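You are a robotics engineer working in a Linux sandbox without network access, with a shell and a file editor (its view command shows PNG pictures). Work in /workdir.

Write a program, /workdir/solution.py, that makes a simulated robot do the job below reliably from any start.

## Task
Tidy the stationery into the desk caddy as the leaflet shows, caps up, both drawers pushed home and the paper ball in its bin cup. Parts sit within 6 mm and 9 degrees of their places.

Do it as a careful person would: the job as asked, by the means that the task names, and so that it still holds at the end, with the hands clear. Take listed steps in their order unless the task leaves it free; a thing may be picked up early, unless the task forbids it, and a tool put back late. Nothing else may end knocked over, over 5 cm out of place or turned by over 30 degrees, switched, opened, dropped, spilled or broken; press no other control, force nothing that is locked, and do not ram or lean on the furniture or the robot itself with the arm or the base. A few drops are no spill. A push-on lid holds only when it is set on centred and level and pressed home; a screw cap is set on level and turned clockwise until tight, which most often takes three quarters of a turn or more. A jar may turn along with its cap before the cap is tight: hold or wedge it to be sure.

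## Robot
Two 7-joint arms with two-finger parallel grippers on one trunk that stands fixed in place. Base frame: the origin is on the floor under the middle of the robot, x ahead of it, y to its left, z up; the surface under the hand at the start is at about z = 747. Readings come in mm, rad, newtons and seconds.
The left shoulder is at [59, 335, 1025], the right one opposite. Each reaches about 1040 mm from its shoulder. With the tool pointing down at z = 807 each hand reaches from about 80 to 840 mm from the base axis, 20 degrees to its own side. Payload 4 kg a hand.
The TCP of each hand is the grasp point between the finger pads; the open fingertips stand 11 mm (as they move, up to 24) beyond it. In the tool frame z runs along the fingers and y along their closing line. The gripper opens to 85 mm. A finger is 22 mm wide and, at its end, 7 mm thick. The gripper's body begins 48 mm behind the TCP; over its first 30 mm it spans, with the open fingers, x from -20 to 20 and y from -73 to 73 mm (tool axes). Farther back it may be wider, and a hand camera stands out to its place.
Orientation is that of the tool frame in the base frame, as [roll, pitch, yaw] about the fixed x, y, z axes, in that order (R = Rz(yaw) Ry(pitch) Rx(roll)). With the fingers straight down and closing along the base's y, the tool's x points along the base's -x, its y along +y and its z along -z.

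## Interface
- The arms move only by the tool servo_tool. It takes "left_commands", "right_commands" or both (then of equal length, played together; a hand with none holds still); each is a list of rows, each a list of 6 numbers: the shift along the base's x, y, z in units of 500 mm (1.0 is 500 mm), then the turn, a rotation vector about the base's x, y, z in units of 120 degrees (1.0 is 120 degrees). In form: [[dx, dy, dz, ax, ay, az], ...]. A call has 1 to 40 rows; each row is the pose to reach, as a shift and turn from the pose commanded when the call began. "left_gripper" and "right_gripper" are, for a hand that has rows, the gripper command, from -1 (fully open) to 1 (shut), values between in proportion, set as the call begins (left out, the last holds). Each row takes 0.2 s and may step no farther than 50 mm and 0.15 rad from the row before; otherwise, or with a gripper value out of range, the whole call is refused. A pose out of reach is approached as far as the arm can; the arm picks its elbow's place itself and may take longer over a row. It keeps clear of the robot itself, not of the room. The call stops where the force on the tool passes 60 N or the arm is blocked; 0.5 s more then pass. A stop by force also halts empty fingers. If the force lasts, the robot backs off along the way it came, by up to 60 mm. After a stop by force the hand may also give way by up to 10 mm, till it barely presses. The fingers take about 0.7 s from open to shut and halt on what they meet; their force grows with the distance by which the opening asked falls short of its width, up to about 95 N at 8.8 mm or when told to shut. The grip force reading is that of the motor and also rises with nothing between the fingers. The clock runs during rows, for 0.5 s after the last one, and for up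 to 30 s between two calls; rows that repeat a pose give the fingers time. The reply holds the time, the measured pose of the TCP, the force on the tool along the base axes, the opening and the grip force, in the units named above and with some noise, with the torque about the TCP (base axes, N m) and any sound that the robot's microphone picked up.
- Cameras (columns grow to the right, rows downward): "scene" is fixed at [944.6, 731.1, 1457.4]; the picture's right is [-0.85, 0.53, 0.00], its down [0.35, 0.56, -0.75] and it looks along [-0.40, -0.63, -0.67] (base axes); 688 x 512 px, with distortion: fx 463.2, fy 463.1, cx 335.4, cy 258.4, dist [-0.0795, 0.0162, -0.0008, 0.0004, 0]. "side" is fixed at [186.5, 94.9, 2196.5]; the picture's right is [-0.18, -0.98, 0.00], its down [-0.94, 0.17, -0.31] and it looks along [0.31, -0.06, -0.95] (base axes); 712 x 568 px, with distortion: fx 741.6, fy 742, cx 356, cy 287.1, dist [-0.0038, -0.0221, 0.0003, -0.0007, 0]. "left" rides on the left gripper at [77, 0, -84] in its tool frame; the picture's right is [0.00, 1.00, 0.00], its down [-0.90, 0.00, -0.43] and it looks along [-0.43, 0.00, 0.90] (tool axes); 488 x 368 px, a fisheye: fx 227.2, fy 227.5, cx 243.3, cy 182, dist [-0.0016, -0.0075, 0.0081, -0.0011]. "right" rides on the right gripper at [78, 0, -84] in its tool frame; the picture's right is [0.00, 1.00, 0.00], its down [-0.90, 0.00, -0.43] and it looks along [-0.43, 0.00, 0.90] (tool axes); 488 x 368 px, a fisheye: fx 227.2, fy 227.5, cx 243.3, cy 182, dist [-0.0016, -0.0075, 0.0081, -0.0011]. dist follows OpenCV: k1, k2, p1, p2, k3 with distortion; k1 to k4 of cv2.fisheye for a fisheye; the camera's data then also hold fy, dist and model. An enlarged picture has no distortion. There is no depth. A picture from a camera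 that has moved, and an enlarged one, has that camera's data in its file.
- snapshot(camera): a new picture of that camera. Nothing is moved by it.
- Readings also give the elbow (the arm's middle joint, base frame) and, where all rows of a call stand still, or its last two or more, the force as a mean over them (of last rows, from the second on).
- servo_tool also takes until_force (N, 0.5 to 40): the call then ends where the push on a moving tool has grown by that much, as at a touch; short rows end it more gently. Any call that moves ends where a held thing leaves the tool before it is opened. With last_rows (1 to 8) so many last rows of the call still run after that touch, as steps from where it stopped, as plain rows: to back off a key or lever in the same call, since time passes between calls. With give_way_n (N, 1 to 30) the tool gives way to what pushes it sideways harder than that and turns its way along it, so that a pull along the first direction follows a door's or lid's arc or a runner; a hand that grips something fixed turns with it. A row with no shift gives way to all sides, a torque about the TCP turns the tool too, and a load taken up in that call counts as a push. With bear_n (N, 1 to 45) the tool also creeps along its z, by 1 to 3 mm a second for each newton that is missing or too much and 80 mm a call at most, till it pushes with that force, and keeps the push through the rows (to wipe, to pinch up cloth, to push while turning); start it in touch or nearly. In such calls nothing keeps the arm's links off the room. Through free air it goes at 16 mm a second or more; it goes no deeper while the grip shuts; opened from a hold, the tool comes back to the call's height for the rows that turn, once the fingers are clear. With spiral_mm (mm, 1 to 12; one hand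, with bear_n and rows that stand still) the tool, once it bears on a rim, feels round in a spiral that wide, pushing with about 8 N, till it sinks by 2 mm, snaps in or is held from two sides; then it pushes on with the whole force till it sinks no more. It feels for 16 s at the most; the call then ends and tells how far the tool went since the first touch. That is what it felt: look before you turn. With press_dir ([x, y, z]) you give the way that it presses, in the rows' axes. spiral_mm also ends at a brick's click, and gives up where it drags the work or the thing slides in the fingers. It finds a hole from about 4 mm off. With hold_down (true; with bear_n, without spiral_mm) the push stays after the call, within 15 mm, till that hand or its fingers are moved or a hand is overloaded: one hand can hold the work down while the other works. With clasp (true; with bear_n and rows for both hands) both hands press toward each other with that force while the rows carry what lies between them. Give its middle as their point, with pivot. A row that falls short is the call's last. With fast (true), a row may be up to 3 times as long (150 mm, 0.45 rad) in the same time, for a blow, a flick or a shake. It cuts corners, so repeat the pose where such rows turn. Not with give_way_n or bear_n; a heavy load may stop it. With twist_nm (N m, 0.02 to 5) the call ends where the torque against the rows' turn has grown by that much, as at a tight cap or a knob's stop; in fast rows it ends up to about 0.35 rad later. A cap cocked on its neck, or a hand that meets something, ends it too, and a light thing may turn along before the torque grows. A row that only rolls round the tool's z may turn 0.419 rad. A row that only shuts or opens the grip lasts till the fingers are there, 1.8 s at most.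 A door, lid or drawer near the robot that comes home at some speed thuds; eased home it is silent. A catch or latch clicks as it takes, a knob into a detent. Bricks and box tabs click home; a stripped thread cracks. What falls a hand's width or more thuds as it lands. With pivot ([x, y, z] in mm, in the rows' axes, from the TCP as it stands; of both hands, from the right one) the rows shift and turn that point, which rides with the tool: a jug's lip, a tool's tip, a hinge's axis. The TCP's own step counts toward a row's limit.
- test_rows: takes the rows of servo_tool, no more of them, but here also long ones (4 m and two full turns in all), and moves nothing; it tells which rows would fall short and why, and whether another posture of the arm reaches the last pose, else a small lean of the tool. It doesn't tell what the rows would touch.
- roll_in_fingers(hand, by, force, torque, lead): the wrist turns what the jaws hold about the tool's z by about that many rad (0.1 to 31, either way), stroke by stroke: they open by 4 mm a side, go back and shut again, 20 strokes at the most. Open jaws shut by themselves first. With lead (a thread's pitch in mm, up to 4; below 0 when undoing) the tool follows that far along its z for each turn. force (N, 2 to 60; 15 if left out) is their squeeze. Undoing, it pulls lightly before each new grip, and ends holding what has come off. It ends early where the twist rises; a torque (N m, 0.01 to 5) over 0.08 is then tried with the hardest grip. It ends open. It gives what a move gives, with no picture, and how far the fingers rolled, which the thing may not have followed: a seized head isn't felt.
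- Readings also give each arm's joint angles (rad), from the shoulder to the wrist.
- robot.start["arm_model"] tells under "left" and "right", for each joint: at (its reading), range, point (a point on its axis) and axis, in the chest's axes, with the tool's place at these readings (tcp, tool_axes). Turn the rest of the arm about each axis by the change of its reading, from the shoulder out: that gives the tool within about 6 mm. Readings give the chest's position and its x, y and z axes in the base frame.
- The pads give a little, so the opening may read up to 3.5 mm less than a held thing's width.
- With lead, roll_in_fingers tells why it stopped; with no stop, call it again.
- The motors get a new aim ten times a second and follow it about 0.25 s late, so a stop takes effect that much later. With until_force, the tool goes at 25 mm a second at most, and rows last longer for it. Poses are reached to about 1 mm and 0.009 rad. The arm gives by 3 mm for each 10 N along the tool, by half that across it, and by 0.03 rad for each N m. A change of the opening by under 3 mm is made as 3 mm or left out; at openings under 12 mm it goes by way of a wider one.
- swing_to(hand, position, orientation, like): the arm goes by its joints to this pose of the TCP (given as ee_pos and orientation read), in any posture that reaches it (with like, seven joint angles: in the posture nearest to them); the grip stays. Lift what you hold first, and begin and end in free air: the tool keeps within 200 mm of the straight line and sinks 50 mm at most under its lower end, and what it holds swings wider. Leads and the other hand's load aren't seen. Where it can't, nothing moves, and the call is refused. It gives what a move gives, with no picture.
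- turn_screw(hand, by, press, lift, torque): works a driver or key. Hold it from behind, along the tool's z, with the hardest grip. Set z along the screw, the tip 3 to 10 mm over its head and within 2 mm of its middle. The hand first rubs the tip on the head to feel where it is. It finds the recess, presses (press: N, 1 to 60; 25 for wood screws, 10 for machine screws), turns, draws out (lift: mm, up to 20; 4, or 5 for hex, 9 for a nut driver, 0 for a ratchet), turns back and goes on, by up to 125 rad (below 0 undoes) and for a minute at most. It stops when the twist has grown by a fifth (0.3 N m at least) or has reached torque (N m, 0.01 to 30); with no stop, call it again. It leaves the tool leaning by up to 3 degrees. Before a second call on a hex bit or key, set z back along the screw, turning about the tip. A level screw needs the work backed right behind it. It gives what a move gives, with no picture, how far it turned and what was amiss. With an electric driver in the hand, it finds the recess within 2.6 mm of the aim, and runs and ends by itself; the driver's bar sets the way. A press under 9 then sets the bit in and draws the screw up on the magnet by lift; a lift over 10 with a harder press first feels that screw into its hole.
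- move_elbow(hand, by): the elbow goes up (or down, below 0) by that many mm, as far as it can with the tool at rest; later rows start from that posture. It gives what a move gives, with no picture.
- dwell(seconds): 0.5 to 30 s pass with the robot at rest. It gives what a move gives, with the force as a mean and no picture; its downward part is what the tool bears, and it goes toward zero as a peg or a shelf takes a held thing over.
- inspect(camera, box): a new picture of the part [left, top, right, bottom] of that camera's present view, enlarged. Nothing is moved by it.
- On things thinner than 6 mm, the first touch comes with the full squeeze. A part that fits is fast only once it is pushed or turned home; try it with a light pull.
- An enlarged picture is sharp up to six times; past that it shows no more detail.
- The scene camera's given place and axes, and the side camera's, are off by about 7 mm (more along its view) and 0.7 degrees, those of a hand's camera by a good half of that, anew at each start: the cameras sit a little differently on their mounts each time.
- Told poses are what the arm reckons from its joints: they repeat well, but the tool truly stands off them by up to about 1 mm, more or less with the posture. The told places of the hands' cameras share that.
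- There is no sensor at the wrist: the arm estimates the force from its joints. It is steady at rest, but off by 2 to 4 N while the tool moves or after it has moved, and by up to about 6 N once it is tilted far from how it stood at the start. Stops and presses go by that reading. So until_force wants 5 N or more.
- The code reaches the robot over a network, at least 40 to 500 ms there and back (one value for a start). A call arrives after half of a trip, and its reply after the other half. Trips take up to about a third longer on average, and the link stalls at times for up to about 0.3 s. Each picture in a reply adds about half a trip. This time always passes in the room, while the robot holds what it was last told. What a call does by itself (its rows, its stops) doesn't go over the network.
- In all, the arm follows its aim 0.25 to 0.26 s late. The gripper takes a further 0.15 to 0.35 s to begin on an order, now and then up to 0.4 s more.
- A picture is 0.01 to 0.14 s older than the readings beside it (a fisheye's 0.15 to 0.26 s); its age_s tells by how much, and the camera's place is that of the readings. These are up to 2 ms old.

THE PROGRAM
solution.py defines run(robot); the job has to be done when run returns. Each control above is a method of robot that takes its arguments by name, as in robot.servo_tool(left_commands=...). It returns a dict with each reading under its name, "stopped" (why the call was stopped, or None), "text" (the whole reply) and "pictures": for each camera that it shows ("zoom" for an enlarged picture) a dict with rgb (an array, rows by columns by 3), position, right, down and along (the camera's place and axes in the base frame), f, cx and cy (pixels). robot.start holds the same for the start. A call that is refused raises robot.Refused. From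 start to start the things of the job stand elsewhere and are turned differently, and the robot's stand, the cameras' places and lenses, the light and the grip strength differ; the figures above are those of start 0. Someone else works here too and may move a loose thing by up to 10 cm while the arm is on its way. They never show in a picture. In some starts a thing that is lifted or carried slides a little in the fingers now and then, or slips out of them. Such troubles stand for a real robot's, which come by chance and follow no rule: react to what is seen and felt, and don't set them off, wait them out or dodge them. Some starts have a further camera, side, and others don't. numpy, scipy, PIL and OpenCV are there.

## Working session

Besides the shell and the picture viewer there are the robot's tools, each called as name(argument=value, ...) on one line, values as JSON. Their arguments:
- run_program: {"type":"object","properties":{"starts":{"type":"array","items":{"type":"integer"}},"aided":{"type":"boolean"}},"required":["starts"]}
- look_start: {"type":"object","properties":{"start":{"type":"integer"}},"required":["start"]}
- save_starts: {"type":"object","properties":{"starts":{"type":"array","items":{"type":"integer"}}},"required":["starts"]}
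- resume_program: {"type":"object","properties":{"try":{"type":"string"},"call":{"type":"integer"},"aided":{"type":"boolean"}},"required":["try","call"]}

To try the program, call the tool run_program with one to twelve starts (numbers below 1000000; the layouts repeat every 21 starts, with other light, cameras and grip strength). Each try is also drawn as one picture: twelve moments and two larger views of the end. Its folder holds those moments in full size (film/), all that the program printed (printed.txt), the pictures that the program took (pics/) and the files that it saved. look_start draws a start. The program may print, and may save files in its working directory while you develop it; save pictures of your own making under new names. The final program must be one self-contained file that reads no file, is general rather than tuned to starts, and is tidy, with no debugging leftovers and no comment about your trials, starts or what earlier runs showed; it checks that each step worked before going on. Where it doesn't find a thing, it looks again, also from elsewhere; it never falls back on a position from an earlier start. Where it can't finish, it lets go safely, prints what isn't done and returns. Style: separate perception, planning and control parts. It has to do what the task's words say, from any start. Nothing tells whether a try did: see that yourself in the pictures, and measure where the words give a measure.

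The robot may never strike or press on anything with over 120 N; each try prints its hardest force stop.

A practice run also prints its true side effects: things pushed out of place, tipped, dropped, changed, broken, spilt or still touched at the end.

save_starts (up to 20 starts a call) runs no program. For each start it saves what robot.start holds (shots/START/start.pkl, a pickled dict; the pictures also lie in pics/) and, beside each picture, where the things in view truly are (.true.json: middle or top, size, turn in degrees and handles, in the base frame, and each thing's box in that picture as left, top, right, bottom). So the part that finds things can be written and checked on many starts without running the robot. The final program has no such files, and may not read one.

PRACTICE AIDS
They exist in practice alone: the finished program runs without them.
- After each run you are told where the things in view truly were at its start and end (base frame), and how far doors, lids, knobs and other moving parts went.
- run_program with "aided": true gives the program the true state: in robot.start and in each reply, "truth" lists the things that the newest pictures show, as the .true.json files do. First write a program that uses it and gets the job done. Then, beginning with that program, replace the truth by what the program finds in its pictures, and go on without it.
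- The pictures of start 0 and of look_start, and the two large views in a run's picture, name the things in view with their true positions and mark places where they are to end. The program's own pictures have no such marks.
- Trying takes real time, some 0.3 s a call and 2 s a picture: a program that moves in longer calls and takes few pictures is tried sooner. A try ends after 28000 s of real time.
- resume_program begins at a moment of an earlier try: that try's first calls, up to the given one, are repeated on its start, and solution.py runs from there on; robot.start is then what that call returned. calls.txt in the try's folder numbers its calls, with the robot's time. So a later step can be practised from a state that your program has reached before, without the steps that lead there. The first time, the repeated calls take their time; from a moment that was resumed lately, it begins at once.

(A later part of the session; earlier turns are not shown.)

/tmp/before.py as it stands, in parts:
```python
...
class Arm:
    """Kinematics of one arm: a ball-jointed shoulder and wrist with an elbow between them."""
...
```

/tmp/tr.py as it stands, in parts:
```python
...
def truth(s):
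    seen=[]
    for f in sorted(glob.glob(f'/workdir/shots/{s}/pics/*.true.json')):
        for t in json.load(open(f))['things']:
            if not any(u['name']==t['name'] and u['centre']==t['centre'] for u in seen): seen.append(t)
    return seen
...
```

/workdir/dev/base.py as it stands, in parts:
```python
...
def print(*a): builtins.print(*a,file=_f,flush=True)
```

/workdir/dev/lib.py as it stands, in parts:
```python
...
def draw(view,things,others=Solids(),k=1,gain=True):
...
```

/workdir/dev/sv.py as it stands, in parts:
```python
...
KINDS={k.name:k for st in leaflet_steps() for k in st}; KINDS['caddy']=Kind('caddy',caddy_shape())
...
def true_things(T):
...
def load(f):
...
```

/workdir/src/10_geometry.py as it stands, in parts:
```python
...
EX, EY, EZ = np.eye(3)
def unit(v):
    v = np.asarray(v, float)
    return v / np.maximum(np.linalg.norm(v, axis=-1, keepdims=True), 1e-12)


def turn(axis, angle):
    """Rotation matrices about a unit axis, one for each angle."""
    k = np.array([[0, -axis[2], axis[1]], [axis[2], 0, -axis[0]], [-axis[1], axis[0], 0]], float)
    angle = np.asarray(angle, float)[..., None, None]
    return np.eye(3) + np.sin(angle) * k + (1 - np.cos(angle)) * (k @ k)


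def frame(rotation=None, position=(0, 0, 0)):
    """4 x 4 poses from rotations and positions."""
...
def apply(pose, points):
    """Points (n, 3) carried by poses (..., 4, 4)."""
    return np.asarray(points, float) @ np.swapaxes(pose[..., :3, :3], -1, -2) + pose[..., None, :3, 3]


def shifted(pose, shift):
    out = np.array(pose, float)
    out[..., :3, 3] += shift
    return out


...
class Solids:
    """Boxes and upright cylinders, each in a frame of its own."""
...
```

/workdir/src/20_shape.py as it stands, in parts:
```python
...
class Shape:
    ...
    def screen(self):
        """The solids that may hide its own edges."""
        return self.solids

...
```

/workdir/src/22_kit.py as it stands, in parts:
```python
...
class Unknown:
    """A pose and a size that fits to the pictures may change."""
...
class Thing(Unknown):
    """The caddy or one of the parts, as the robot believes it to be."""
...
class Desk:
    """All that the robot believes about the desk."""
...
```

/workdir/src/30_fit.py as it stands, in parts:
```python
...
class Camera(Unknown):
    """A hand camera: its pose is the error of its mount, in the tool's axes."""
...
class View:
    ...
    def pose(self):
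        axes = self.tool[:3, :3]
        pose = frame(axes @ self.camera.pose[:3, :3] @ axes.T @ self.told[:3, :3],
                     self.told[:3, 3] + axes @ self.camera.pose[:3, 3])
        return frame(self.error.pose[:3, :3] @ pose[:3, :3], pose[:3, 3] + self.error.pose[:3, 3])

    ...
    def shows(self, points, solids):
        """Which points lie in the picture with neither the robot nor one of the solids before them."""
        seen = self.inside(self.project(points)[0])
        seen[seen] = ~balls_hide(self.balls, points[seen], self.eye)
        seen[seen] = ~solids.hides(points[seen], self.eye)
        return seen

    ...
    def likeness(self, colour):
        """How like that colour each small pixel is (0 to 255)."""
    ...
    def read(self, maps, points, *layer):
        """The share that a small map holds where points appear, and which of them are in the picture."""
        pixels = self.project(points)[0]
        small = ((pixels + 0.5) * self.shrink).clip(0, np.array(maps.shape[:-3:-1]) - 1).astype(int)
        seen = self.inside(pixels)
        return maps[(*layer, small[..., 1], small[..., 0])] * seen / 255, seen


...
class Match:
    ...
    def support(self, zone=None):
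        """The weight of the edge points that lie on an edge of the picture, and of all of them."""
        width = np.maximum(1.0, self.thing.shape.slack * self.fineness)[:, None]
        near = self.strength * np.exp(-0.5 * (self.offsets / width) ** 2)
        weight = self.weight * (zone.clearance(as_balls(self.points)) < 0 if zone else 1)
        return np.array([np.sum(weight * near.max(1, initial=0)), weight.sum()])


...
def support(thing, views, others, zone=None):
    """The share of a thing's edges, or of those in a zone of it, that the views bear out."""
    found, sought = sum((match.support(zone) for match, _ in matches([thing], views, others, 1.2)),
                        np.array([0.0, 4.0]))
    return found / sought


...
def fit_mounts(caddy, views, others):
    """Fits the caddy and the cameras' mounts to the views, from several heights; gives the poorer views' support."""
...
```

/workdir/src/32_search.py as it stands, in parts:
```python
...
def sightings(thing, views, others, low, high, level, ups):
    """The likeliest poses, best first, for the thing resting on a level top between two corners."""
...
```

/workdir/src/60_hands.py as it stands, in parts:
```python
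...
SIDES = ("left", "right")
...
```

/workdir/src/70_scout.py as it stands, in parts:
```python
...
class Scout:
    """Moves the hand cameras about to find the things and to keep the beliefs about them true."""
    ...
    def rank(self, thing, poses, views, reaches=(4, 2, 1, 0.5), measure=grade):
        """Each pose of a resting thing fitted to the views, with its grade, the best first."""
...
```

View /workdir/my/a.png

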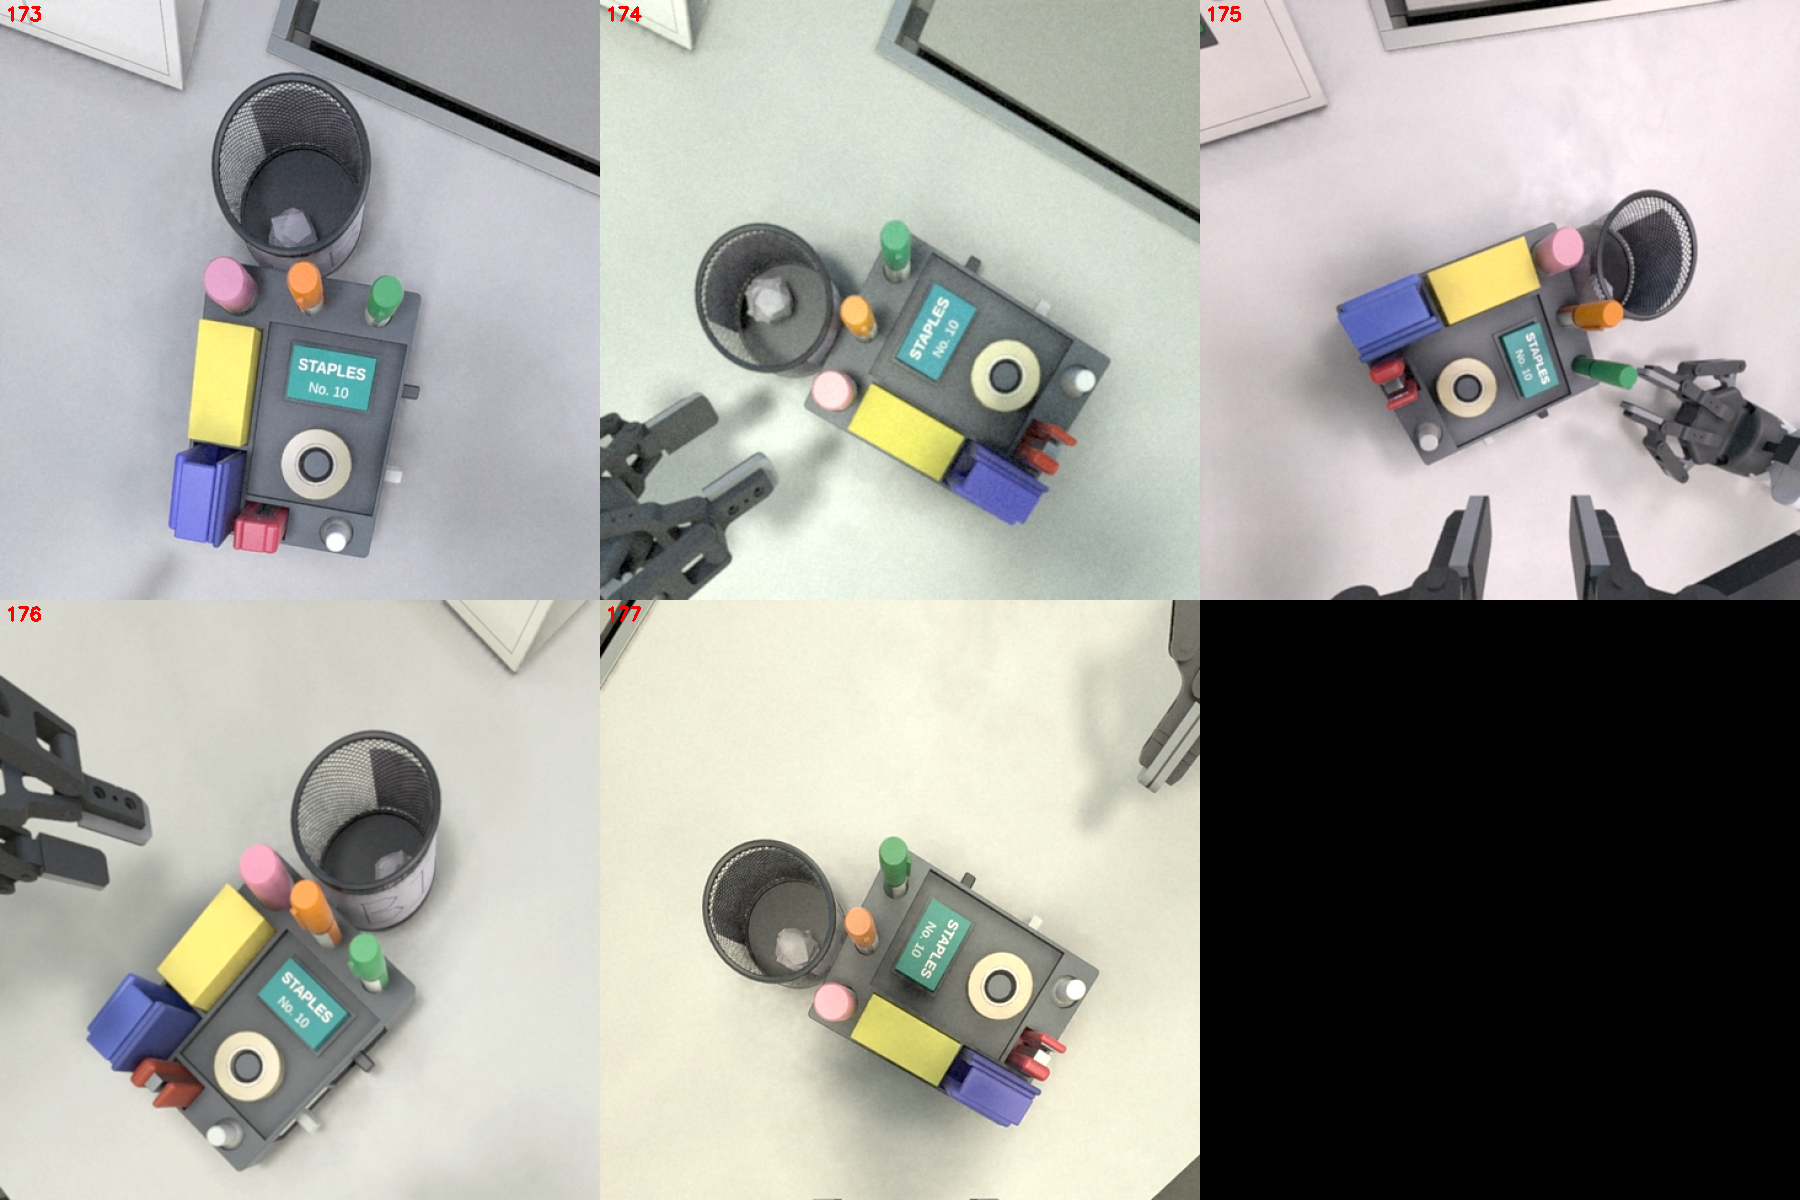

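```bash
cd /workdir && cp -r runs/043_start173 keep/ && python3 - <<'EOF'
import glob,cv2,numpy as np,os
P=sorted(glob.glob('/workdir/keep/043_start173/pics/*.png'),key=lambda p:int(os.path.basename(p).split('_')[0]))
P=[p for p in P if 1040<int(os.path.basename(p).split('_')[0])<1235]
ims=[]
for p in P:
    im=cv2.imread(p).astype(np.float32); im=(255*(im/np.percentile(im,99.5)).clip(0,1)**0.7).astype(np.uint8); im=cv2.resize(im,(170,170),interpolation=cv2.INTER_AREA)
    cv2.putText(im,os.path.basename(p).split('_')[0],(3,14),0,.5,(255,0,0),2); ims.append(im)
while len(ims)%10: ims.append(0*ims[0])
cv2.imwrite('/workdir/my/a.png',np.vstack([np.hstack(ims[i:i+10]) for i in range(0,len(ims),10)])); print(len(P))
EOF
```

```text
56
```

View /workdir/my/a.png

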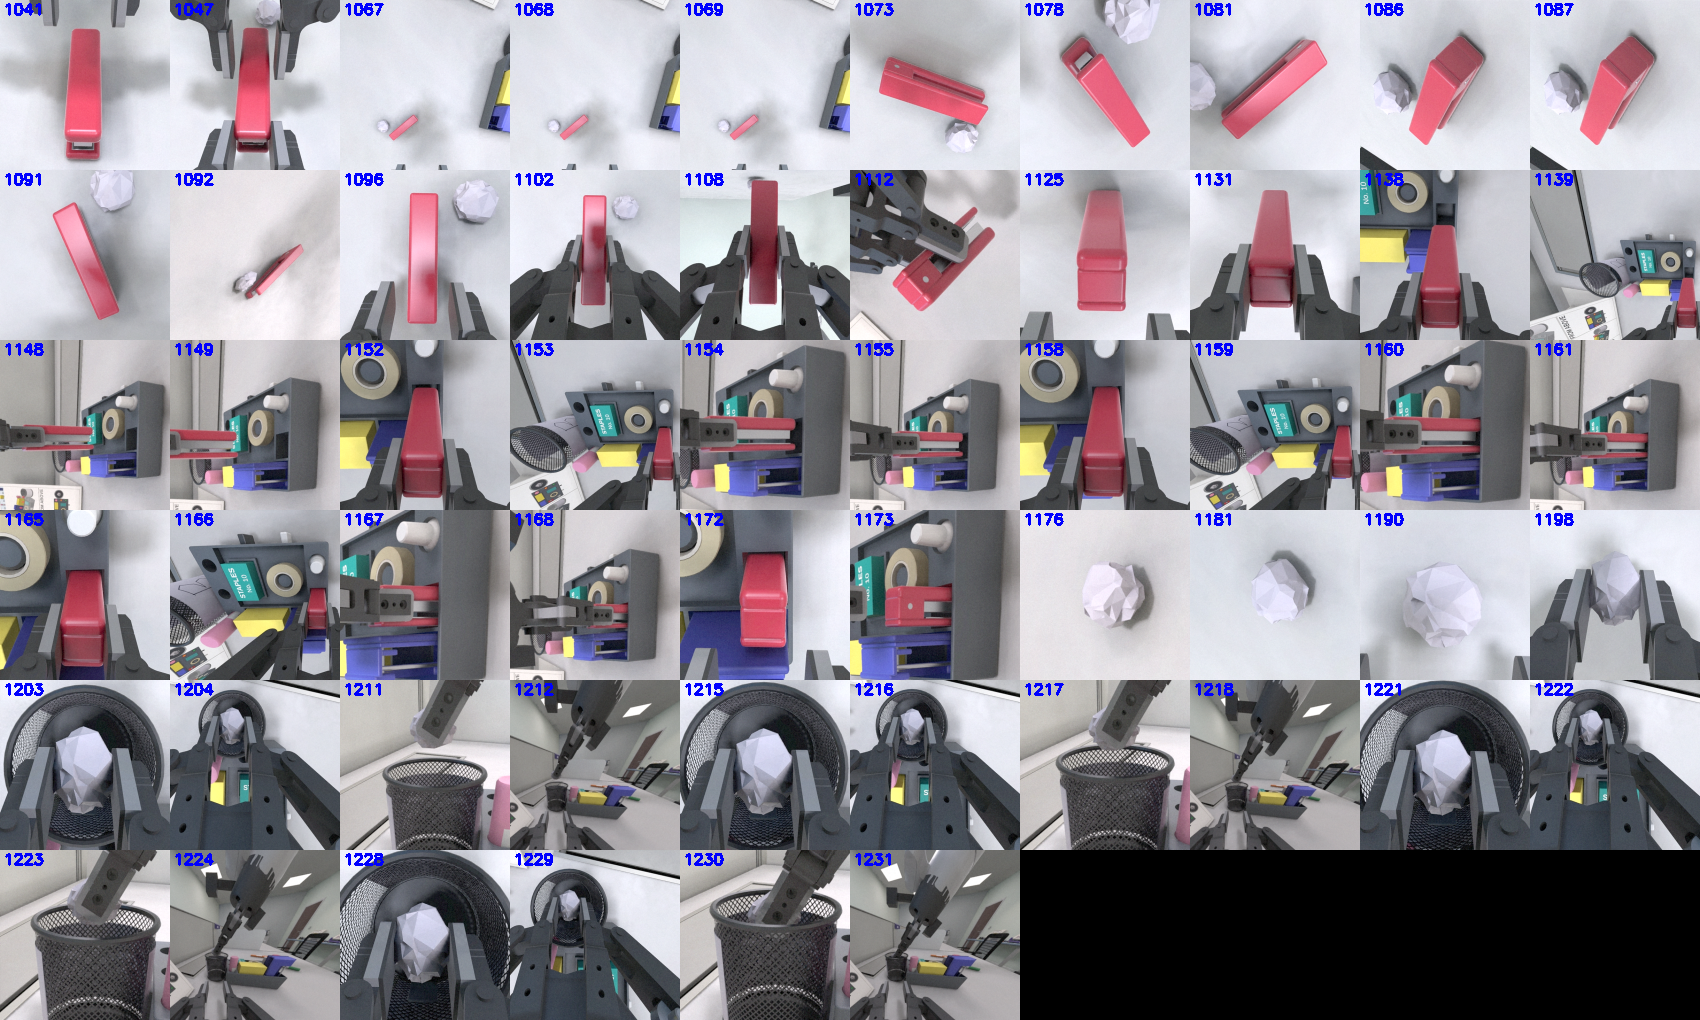

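```bash
cd /workdir && cat dev/rv.py; sed -n '/^def viewpoints/,$p' src/46_route.py; ls keep | tr '\n' ' '; ls keep/036_start111/pics | wc -l; ls keep/038_start120/pics 2>/dev/null | wc -l; for n in 1073 1078 1081 1086 1087 1091 1092 1112; do cat keep/043_start173/pics/${n}_zoom.json; echo; done
```

```text
"""views rebuilt from a run's pics"""
exec(open('/workdir/dev/sv.py').read())
import json,re,os
RUNS=sorted(d for d in glob.glob('/workdir/keep/0*') if glob.glob(d+'/state0*'))
class Run:
    def __init__(s,d):
        s.d=d=glob.glob('/workdir/keep/'+os.path.basename(d)+'*')[0]; s.n=int(d.split('start')[1]); s.st=st=pickle.load(open(sorted(glob.glob(d+'/state*'))[0],'rb'))
        s.cams={h:Camera(h) for h in SIDES}
        for h,c in s.cams.items(): c.pose,c.white=st['cams'][h]
        s.nums=sorted(int(os.path.basename(f).split('_')[0]) for f in glob.glob(d+'/pics/*_zoom.png'))
        s.leaflet=Solids(*st['leaflet']); s.level=st['level']; s.scale=st['things'][0][1]
        s.arms={h:Arm(h,dict(st['start'],pictures=st['pictures'])) for h in SIDES}
        T=[]
        for f in glob.glob(f'/workdir/shots/{s.n%21}/pics/*.true.json'):
            j=json.load(open(f)); j=j if isinstance(j,list) else j['things']
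            T+=[t for t in j if not any(u['name']==t['name'] and u['centre']==t['centre'] for u in T)]
        s.true,s.Z,s.s=true_things(T)
    def pic(s,n):
        p=json.load(open(f'{s.d}/pics/{n:03d}_zoom.json')); p['rgb']=cv2.imread(f'{s.d}/pics/{n:03d}_zoom.png')[:,:,::-1].copy(); return p
    def view(s,n,side=None,dist=500,at=None):
        p=s.pic(n); side=side or ('left' if p['position'][1]>0 else 'right'); tool=camera_pose(p)@inverse(s.arms[side].camera)
        if at is not None: dist=np.linalg.norm(np.subtract(p['position'],at))
        return View(p,tool,s.cams[side],carried(tool,hand_balls(85.0)),dist)
    def tiles(s): return [s.view(n,SIDES[i>=6]) for i,n in enumerate(s.nums[:12])]
    def num(s,call):
        """picture number of the inspect at (about) that call of log.txt"""
        ins=[int(l.split()[0]) for l in open(s.d+'/calls.txt') if 'inspect' in l]
        sim=[float(l.split()[1]) for l in open(s.d+'/calls.txt') if 'inspect' in l]
        t=[float(l.split()[1]) for l in open(s.d+'/log.txt') if l[:4].strip()==str(call)][0]
        k=min(range(len(ins)),key=lambda i:abs(sim[i]-t-0.5)+0.3*abs(ins[i]-call)); return s.nums[k]
def examined(R, names, things=None):
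    """(call, true thing, last two views) of the first examine of each named part"""
    pos={}; done=set()
    for l in open(R.d+'/log.txt'):
        m=re.search(r'swing (\w) \[(.*?)\]',l) or re.search(r'line  (\w) \d+ \[.*?\] \[(.*?)\]',l)
        if m: pos[m[1]]=np.array(m[2].split(),float)
        m=re.match(r' *(\d+) +\d+ examine (.*?) (True|False)',l)
        if not m or m[2] in done or m[2] not in R.true or not any(n in m[2] for n in names): continue
        done.add(m[2]); t=R.true[m[2]]; k=R.nums.index(R.num(int(m[1]))); views=[]
        for n in R.nums[k-1:k+1]:
            c=[R.view(n,s,at=t.middle) for s in SIDES]; p=np.array(R.pic(n)['position'])
            dd=[abs(np.linalg.norm(pos[s[0]]-p)-114) for s in SIDES]
            views.append(c[int(np.argmin(dd))] if min(dd)<4 else c)
        if isinstance(views[1],list): continue
        if isinstance(views[0],list): views[0]=views[0][SIDES.index(views[1].camera.side)]
        for v in views: v.error=Unknown()
        yield int(m[1]),t,views
def viewpoints(arm, centre, distances):
    """Tool poses (eyes, rolls, 4, 4) from which the arm's camera looks at a point, and those eyes."""
    azimuth, elevation, distance = grid(np.radians(np.arange(0, 360, 15)),
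                                        np.radians((15, 28, 42, 57, 72, 85)), distances).T
    axes = turn(EZ, azimuth) @ turn(EY, -np.pi / 2 - elevation)
    eyes = centre - distance[:, None] * axes[:, :, 2]
    axes = axes[:, None] @ turn(EZ, np.radians(np.arange(0, 360, 45))) @ aligning(SIGHT, EZ)
    return frame(axes, eyes[:, None] - axes @ arm.camera[:3, 3]), eyes


def unlike(views, centre):
    """A wish for sights (unit vectors from a point to an eye) that differ from those of earlier views."""
    earlier = np.reshape([unit(view.eye - centre) for view in views], (-1, 3))
    return lambda sights: 3 * np.max(1 - np.arccos(np.abs(sights @ earlier.T).clip(0, 1)) / 1.1, 1, initial=0)


def along_axis(axis, elevation):
    """A wish for sights from either end of a level axis, that many degrees above it."""
    level = unit(axis * (1, 1, 0))
    best = np.cos(np.radians(elevation)) * np.array([level, -level]) + np.sin(np.radians(elevation)) * EZ
    return lambda sights: 5 * (1 - np.max(sights @ best.T, 1))


def from_above(wish):
    return lambda sights: wish(sights) / 2 + 6 * (1 - sights[:, 2])


def across_grip(tool, own_sight):
    """A wish for the sights that tell most beside the holding hand's own: low, and along the line of the pads."""
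    return lambda sights: along_axis(tool[:3, 1], 30)(sights) / 2 + 2 * (sights @ unit(own_sight)) ** 2
017_start63 017_start65 017_start66 017_start67 017_start69 017_start79 024_start68 024_start71 025_start70 025_start72 025_start73 025_start75 025_start78 025_start80 026_start73 026_start77 026_start81 026_start82 026_start88 026_start99 027_start84 027_start85 029_start84 030_start84 031_start86 031_start87 031_start89 031_start90 031_start91 031_start92 033_start63 033_start68 033_start73 033_start87 033_start89 033_start90 034_start63 034_start68 034_start73 034_start90 035_start105 035_start106 035_start107 035_start108 035_start109 035_start110 036_start109 036_start111 036_start112 036_start113 036_start114 036_start116 037_start115 037_start117 037_start118 037_start119 037_start121 037_start125 038_start120 038_start122 038_start123 038_start124 043_start173 final_041.py 776
0
{"position": [483.1, -98.5, 967.7], "right": [-0.9658, 0.2595, -0.0014], "down": [0.157, 0.5884, 0.7932], "along": [0.2067, 0.7658, -0.6089], "f": 676.4, "cx": 245.0, "cy": 520.6, "age_s": 0.184}
{"position": [366.9, 108.9, 928.9], "right": [0.7631, 0.3764, 0.5254], "down": [-0.161, -0.6767, 0.7185], "along": [0.626, -0.6328, -0.4558], "f": 803.4, "cx": 275.9, "cy": 587.2, "age_s": 0.176}
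{"position": [550.7, 84.4, 993.7], "right": [0.2766, -0.9362, 0.2168], "down": [-0.843, -0.1281, 0.5225], "along": [-0.4613, -0.3272, -0.8246], "f": 731.9, "cx": 230.9, "cy": 526.6, "age_s": 0.189}
{"position": [659.4, -121.2, 882.9], "right": [-0.2637, -0.7356, -0.6242], "down": [-0.4851, -0.4582, 0.7448], "along": [-0.8337, 0.4991, -0.236], "f": 840.5, "cx": 213.4, "cy": 606.7, "age_s": 0.192}
{"position": [659.4, -121.2, 882.9], "right": [-0.2637, -0.7355, -0.6242], "down": [-0.4851, -0.4582, 0.7448], "along": [-0.8337, 0.4991, -0.236], "f": 840.5, "cx": 215.8, "cy": 606.7, "age_s": 0.169}
{"position": [521.6, 41.4, 1003.1], "right": [0.8663, 0.4955, -0.0631], "down": [0.4786, -0.787, 0.3892], "along": [0.1432, -0.3674, -0.9189], "f": 681.3, "cx": 254.7, "cy": 520.9, "age_s": 0.174}
{"position": [336.2, 449.0, 1169.7], "right": [0.0012, -1.0, -0.0002], "down": [-0.9033, -0.0011, 0.4291], "along": [-0.4291, -0.0004, -0.9033], "f": 313.8, "cx": -185.1, "cy": 672.7, "age_s": 0.187}
{"position": [309.7, -80.4, 1006.6], "right": [-0.4754, 0.7063, -0.5244], "down": [0.196, 0.6661, 0.7196], "along": [0.8576, 0.2393, -0.4552], "f": 820.3, "cx": 262.8, "cy": 549.1, "age_s": 0.206}
```

```bash
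cd /workdir && cat > dev/rf.py <<'EOF'
"""views of a final-build run (no state file): calibrates again offline"""
exec(open('/workdir/dev/rv.py').read())
class Final(Run):
    def __init__(s,d):
        s.d=d; s.n=int(d.split('start')[1]); st=pickle.load(open(f'/workdir/shots/{s.n%21}/start.pkl','rb'))
        s.cams={h:Camera(h) for h in SIDES}; s.arms={h:Arm(h,st) for h in SIDES}
        s.nums=sorted(int(os.path.basename(f).split('_')[0]) for f in glob.glob(d+'/pics/*_zoom.png'))
        from tr import truth
        s.true,s.Z,s.s=true_things(truth(s.n%21)); s.leaflet=Solids()
        if not os.path.exists(d+'/cal.pkl'):
            tiles=s.tiles()
            for c in s.cams.values(): c.white=np.median([v.image[::8,::8] for v in tiles if v.camera is c],(0,1,2))
            caddy=s.true['caddy']; V=[s.view(n,SIDES[i<4],at=caddy.middle) for i,n in enumerate(s.nums[12:20])]
            for v in V: v.error=Unknown()
            print('cal',fit_mounts(caddy,V,Solids()))
            pickle.dump(({h:(c.pose,c.white) for h,c in s.cams.items()},caddy.pose[2,3],caddy.scale),open(d+'/cal.pkl','wb'))
        cams,s.level,s.scale=pickle.load(open(d+'/cal.pkl','rb'))
        for h,c in s.cams.items(): c.pose,c.white=cams[h]
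def scout_of(R):
    d=Desk(); d.level=R.level; return Scout(None,None,d)
def parts_of(thing,views,others=Solids()):
    points=apply(thing.pose,thing.shape.patches[:,:3]*thing.scale); normals=thing.shape.patches[:,3:]@thing.pose[:3,:3].T
    tally={c:np.zeros(2) for c in thing.shape.colours}
    for view in views:
        seen=np.sum(normals*unit(view.eye-points),1)>0.25
        seen[seen]=view.shows((points+0.6*normals)[seen],others+thing.screen(-0.3))
        for c in tally:
            like,_=view.read(view.likeness(c),points[seen&(thing.shape.colours==c)]); tally[c]+=like.sum(),len(like)
    return f'sup {support(thing,views,others):.2f} '+' '.join(f'{c} {t[0]/max(t[1],1):.2f}/{t[1]:.0f}' for c,t in tally.items())
EOF
cat > /tmp/t3.py <<'EOF'
exec(open('/workdir/dev/rf.py').read())
R=Final('/workdir/keep/043_start173'); S=scout_of(R); t=Thing(KINDS['stapler'],None,R.scale); at=np.array([490,0,R.level+14])
V=[R.view(n,'right',at=at) for n in (1073,1078,1081,1086)]
for v in V: v.error=Unknown()
P=sightings(t,V,Solids(),at[:2]-70,at[:2]+70,R.level,[-EZ])
best=S.rank(t,P,V,(4,2,1.2))[0]; t.pose=best[1]; t.strayed=True; print(best[0],t.middle,t.pose[:3,:3])
rows=[]
for k in (2,3,4):
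    for name,ax in (('as is',None),('x',0),('y',1),('z',2)):
        p=t.pose if ax is None else frame(turn(t.pose[:3,ax],np.pi),t.middle)@shifted(t.pose,-t.middle)
        g,p=S.rank(t,[shifted(p,s*t.lengthwise) for s in (0,-6,6)],V[:k])[0]; u=Thing(t.kind,p,t.scale)
        print(k,name,round(g,3),p[:3,0].round(2),p[2,2].round(2),parts_of(u,V[:k]))
        if k==4 and ax in (None,2): rows.append(np.hstack([cv2.resize(draw(v,[u]),(450,450)) for v in V]))
cv2.imwrite('/workdir/my/a.png',np.vstack(rows)); pickle.dump(t.pose,open('/tmp/p173.pkl','wb'))
EOF
OMP_NUM_THREADS=1 python3 /tmp/t3.py
```

```text
cal 0.733986313531052
0.5651414654332276 [515.84  22.11 768.63] [[ 0.82 -0.57  0.  ]
 [-0.57 -0.82 -0.  ]
 [ 0.    0.   -1.  ]]
2 as is 0.592 [ 0.82 -0.57  0.  ] -1.0 sup 0.62 red 1.00/104 red hinge 1.00/8 steel 0.00/16
2 x 0.525 [ 0.82 -0.58  0.  ] 1.0 sup 0.61 red 0.96/115 red hinge 1.00/8 steel 0.00/8
2 y 0.487 [-0.82  0.58  0.  ] 1.0 sup 0.57 red 0.97/113 red hinge 1.00/8 steel 0.00/8
2 z 0.535 [-0.82  0.58 -0.  ] -1.0 sup 0.57 red 1.00/104 red hinge 0.88/8 steel 0.00/16
3 as is 0.552 [ 0.82 -0.58  0.  ] -1.0 sup 0.65 red 1.00/152 red hinge 0.52/16 steel 0.00/32
3 x 0.54 [ 0.82 -0.57 -0.  ] 1.0 sup 0.66 red 0.97/163 red hinge 0.64/15 steel 0.00/8
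3 y 0.54 [-0.82  0.58  0.  ] 1.0 sup 0.62 red 0.96/161 red hinge 0.99/16 steel 0.00/8
3 z 0.569 [-0.82  0.58 -0.  ] -1.0 sup 0.57 red 1.00/152 red hinge 0.85/16 steel 0.01/32
4 as is 0.562 [ 0.82 -0.58  0.  ] -1.0 sup 0.68 red 1.00/184 red hinge 0.52/16 steel 0.00/32
4 x 0.537 [ 0.82 -0.58 -0.  ] 1.0 sup 0.66 red 0.98/195 red hinge 0.69/14 steel 0.00/8
4 y 0.541 [-0.82  0.58  0.  ] 1.0 sup 0.62 red 0.97/197 red hinge 0.99/15 steel 0.00/8
4 z 0.57 [-0.82  0.58 -0.  ] -1.0 sup 0.60 red 1.00/184 red hinge 0.85/16 steel 0.01/32
```

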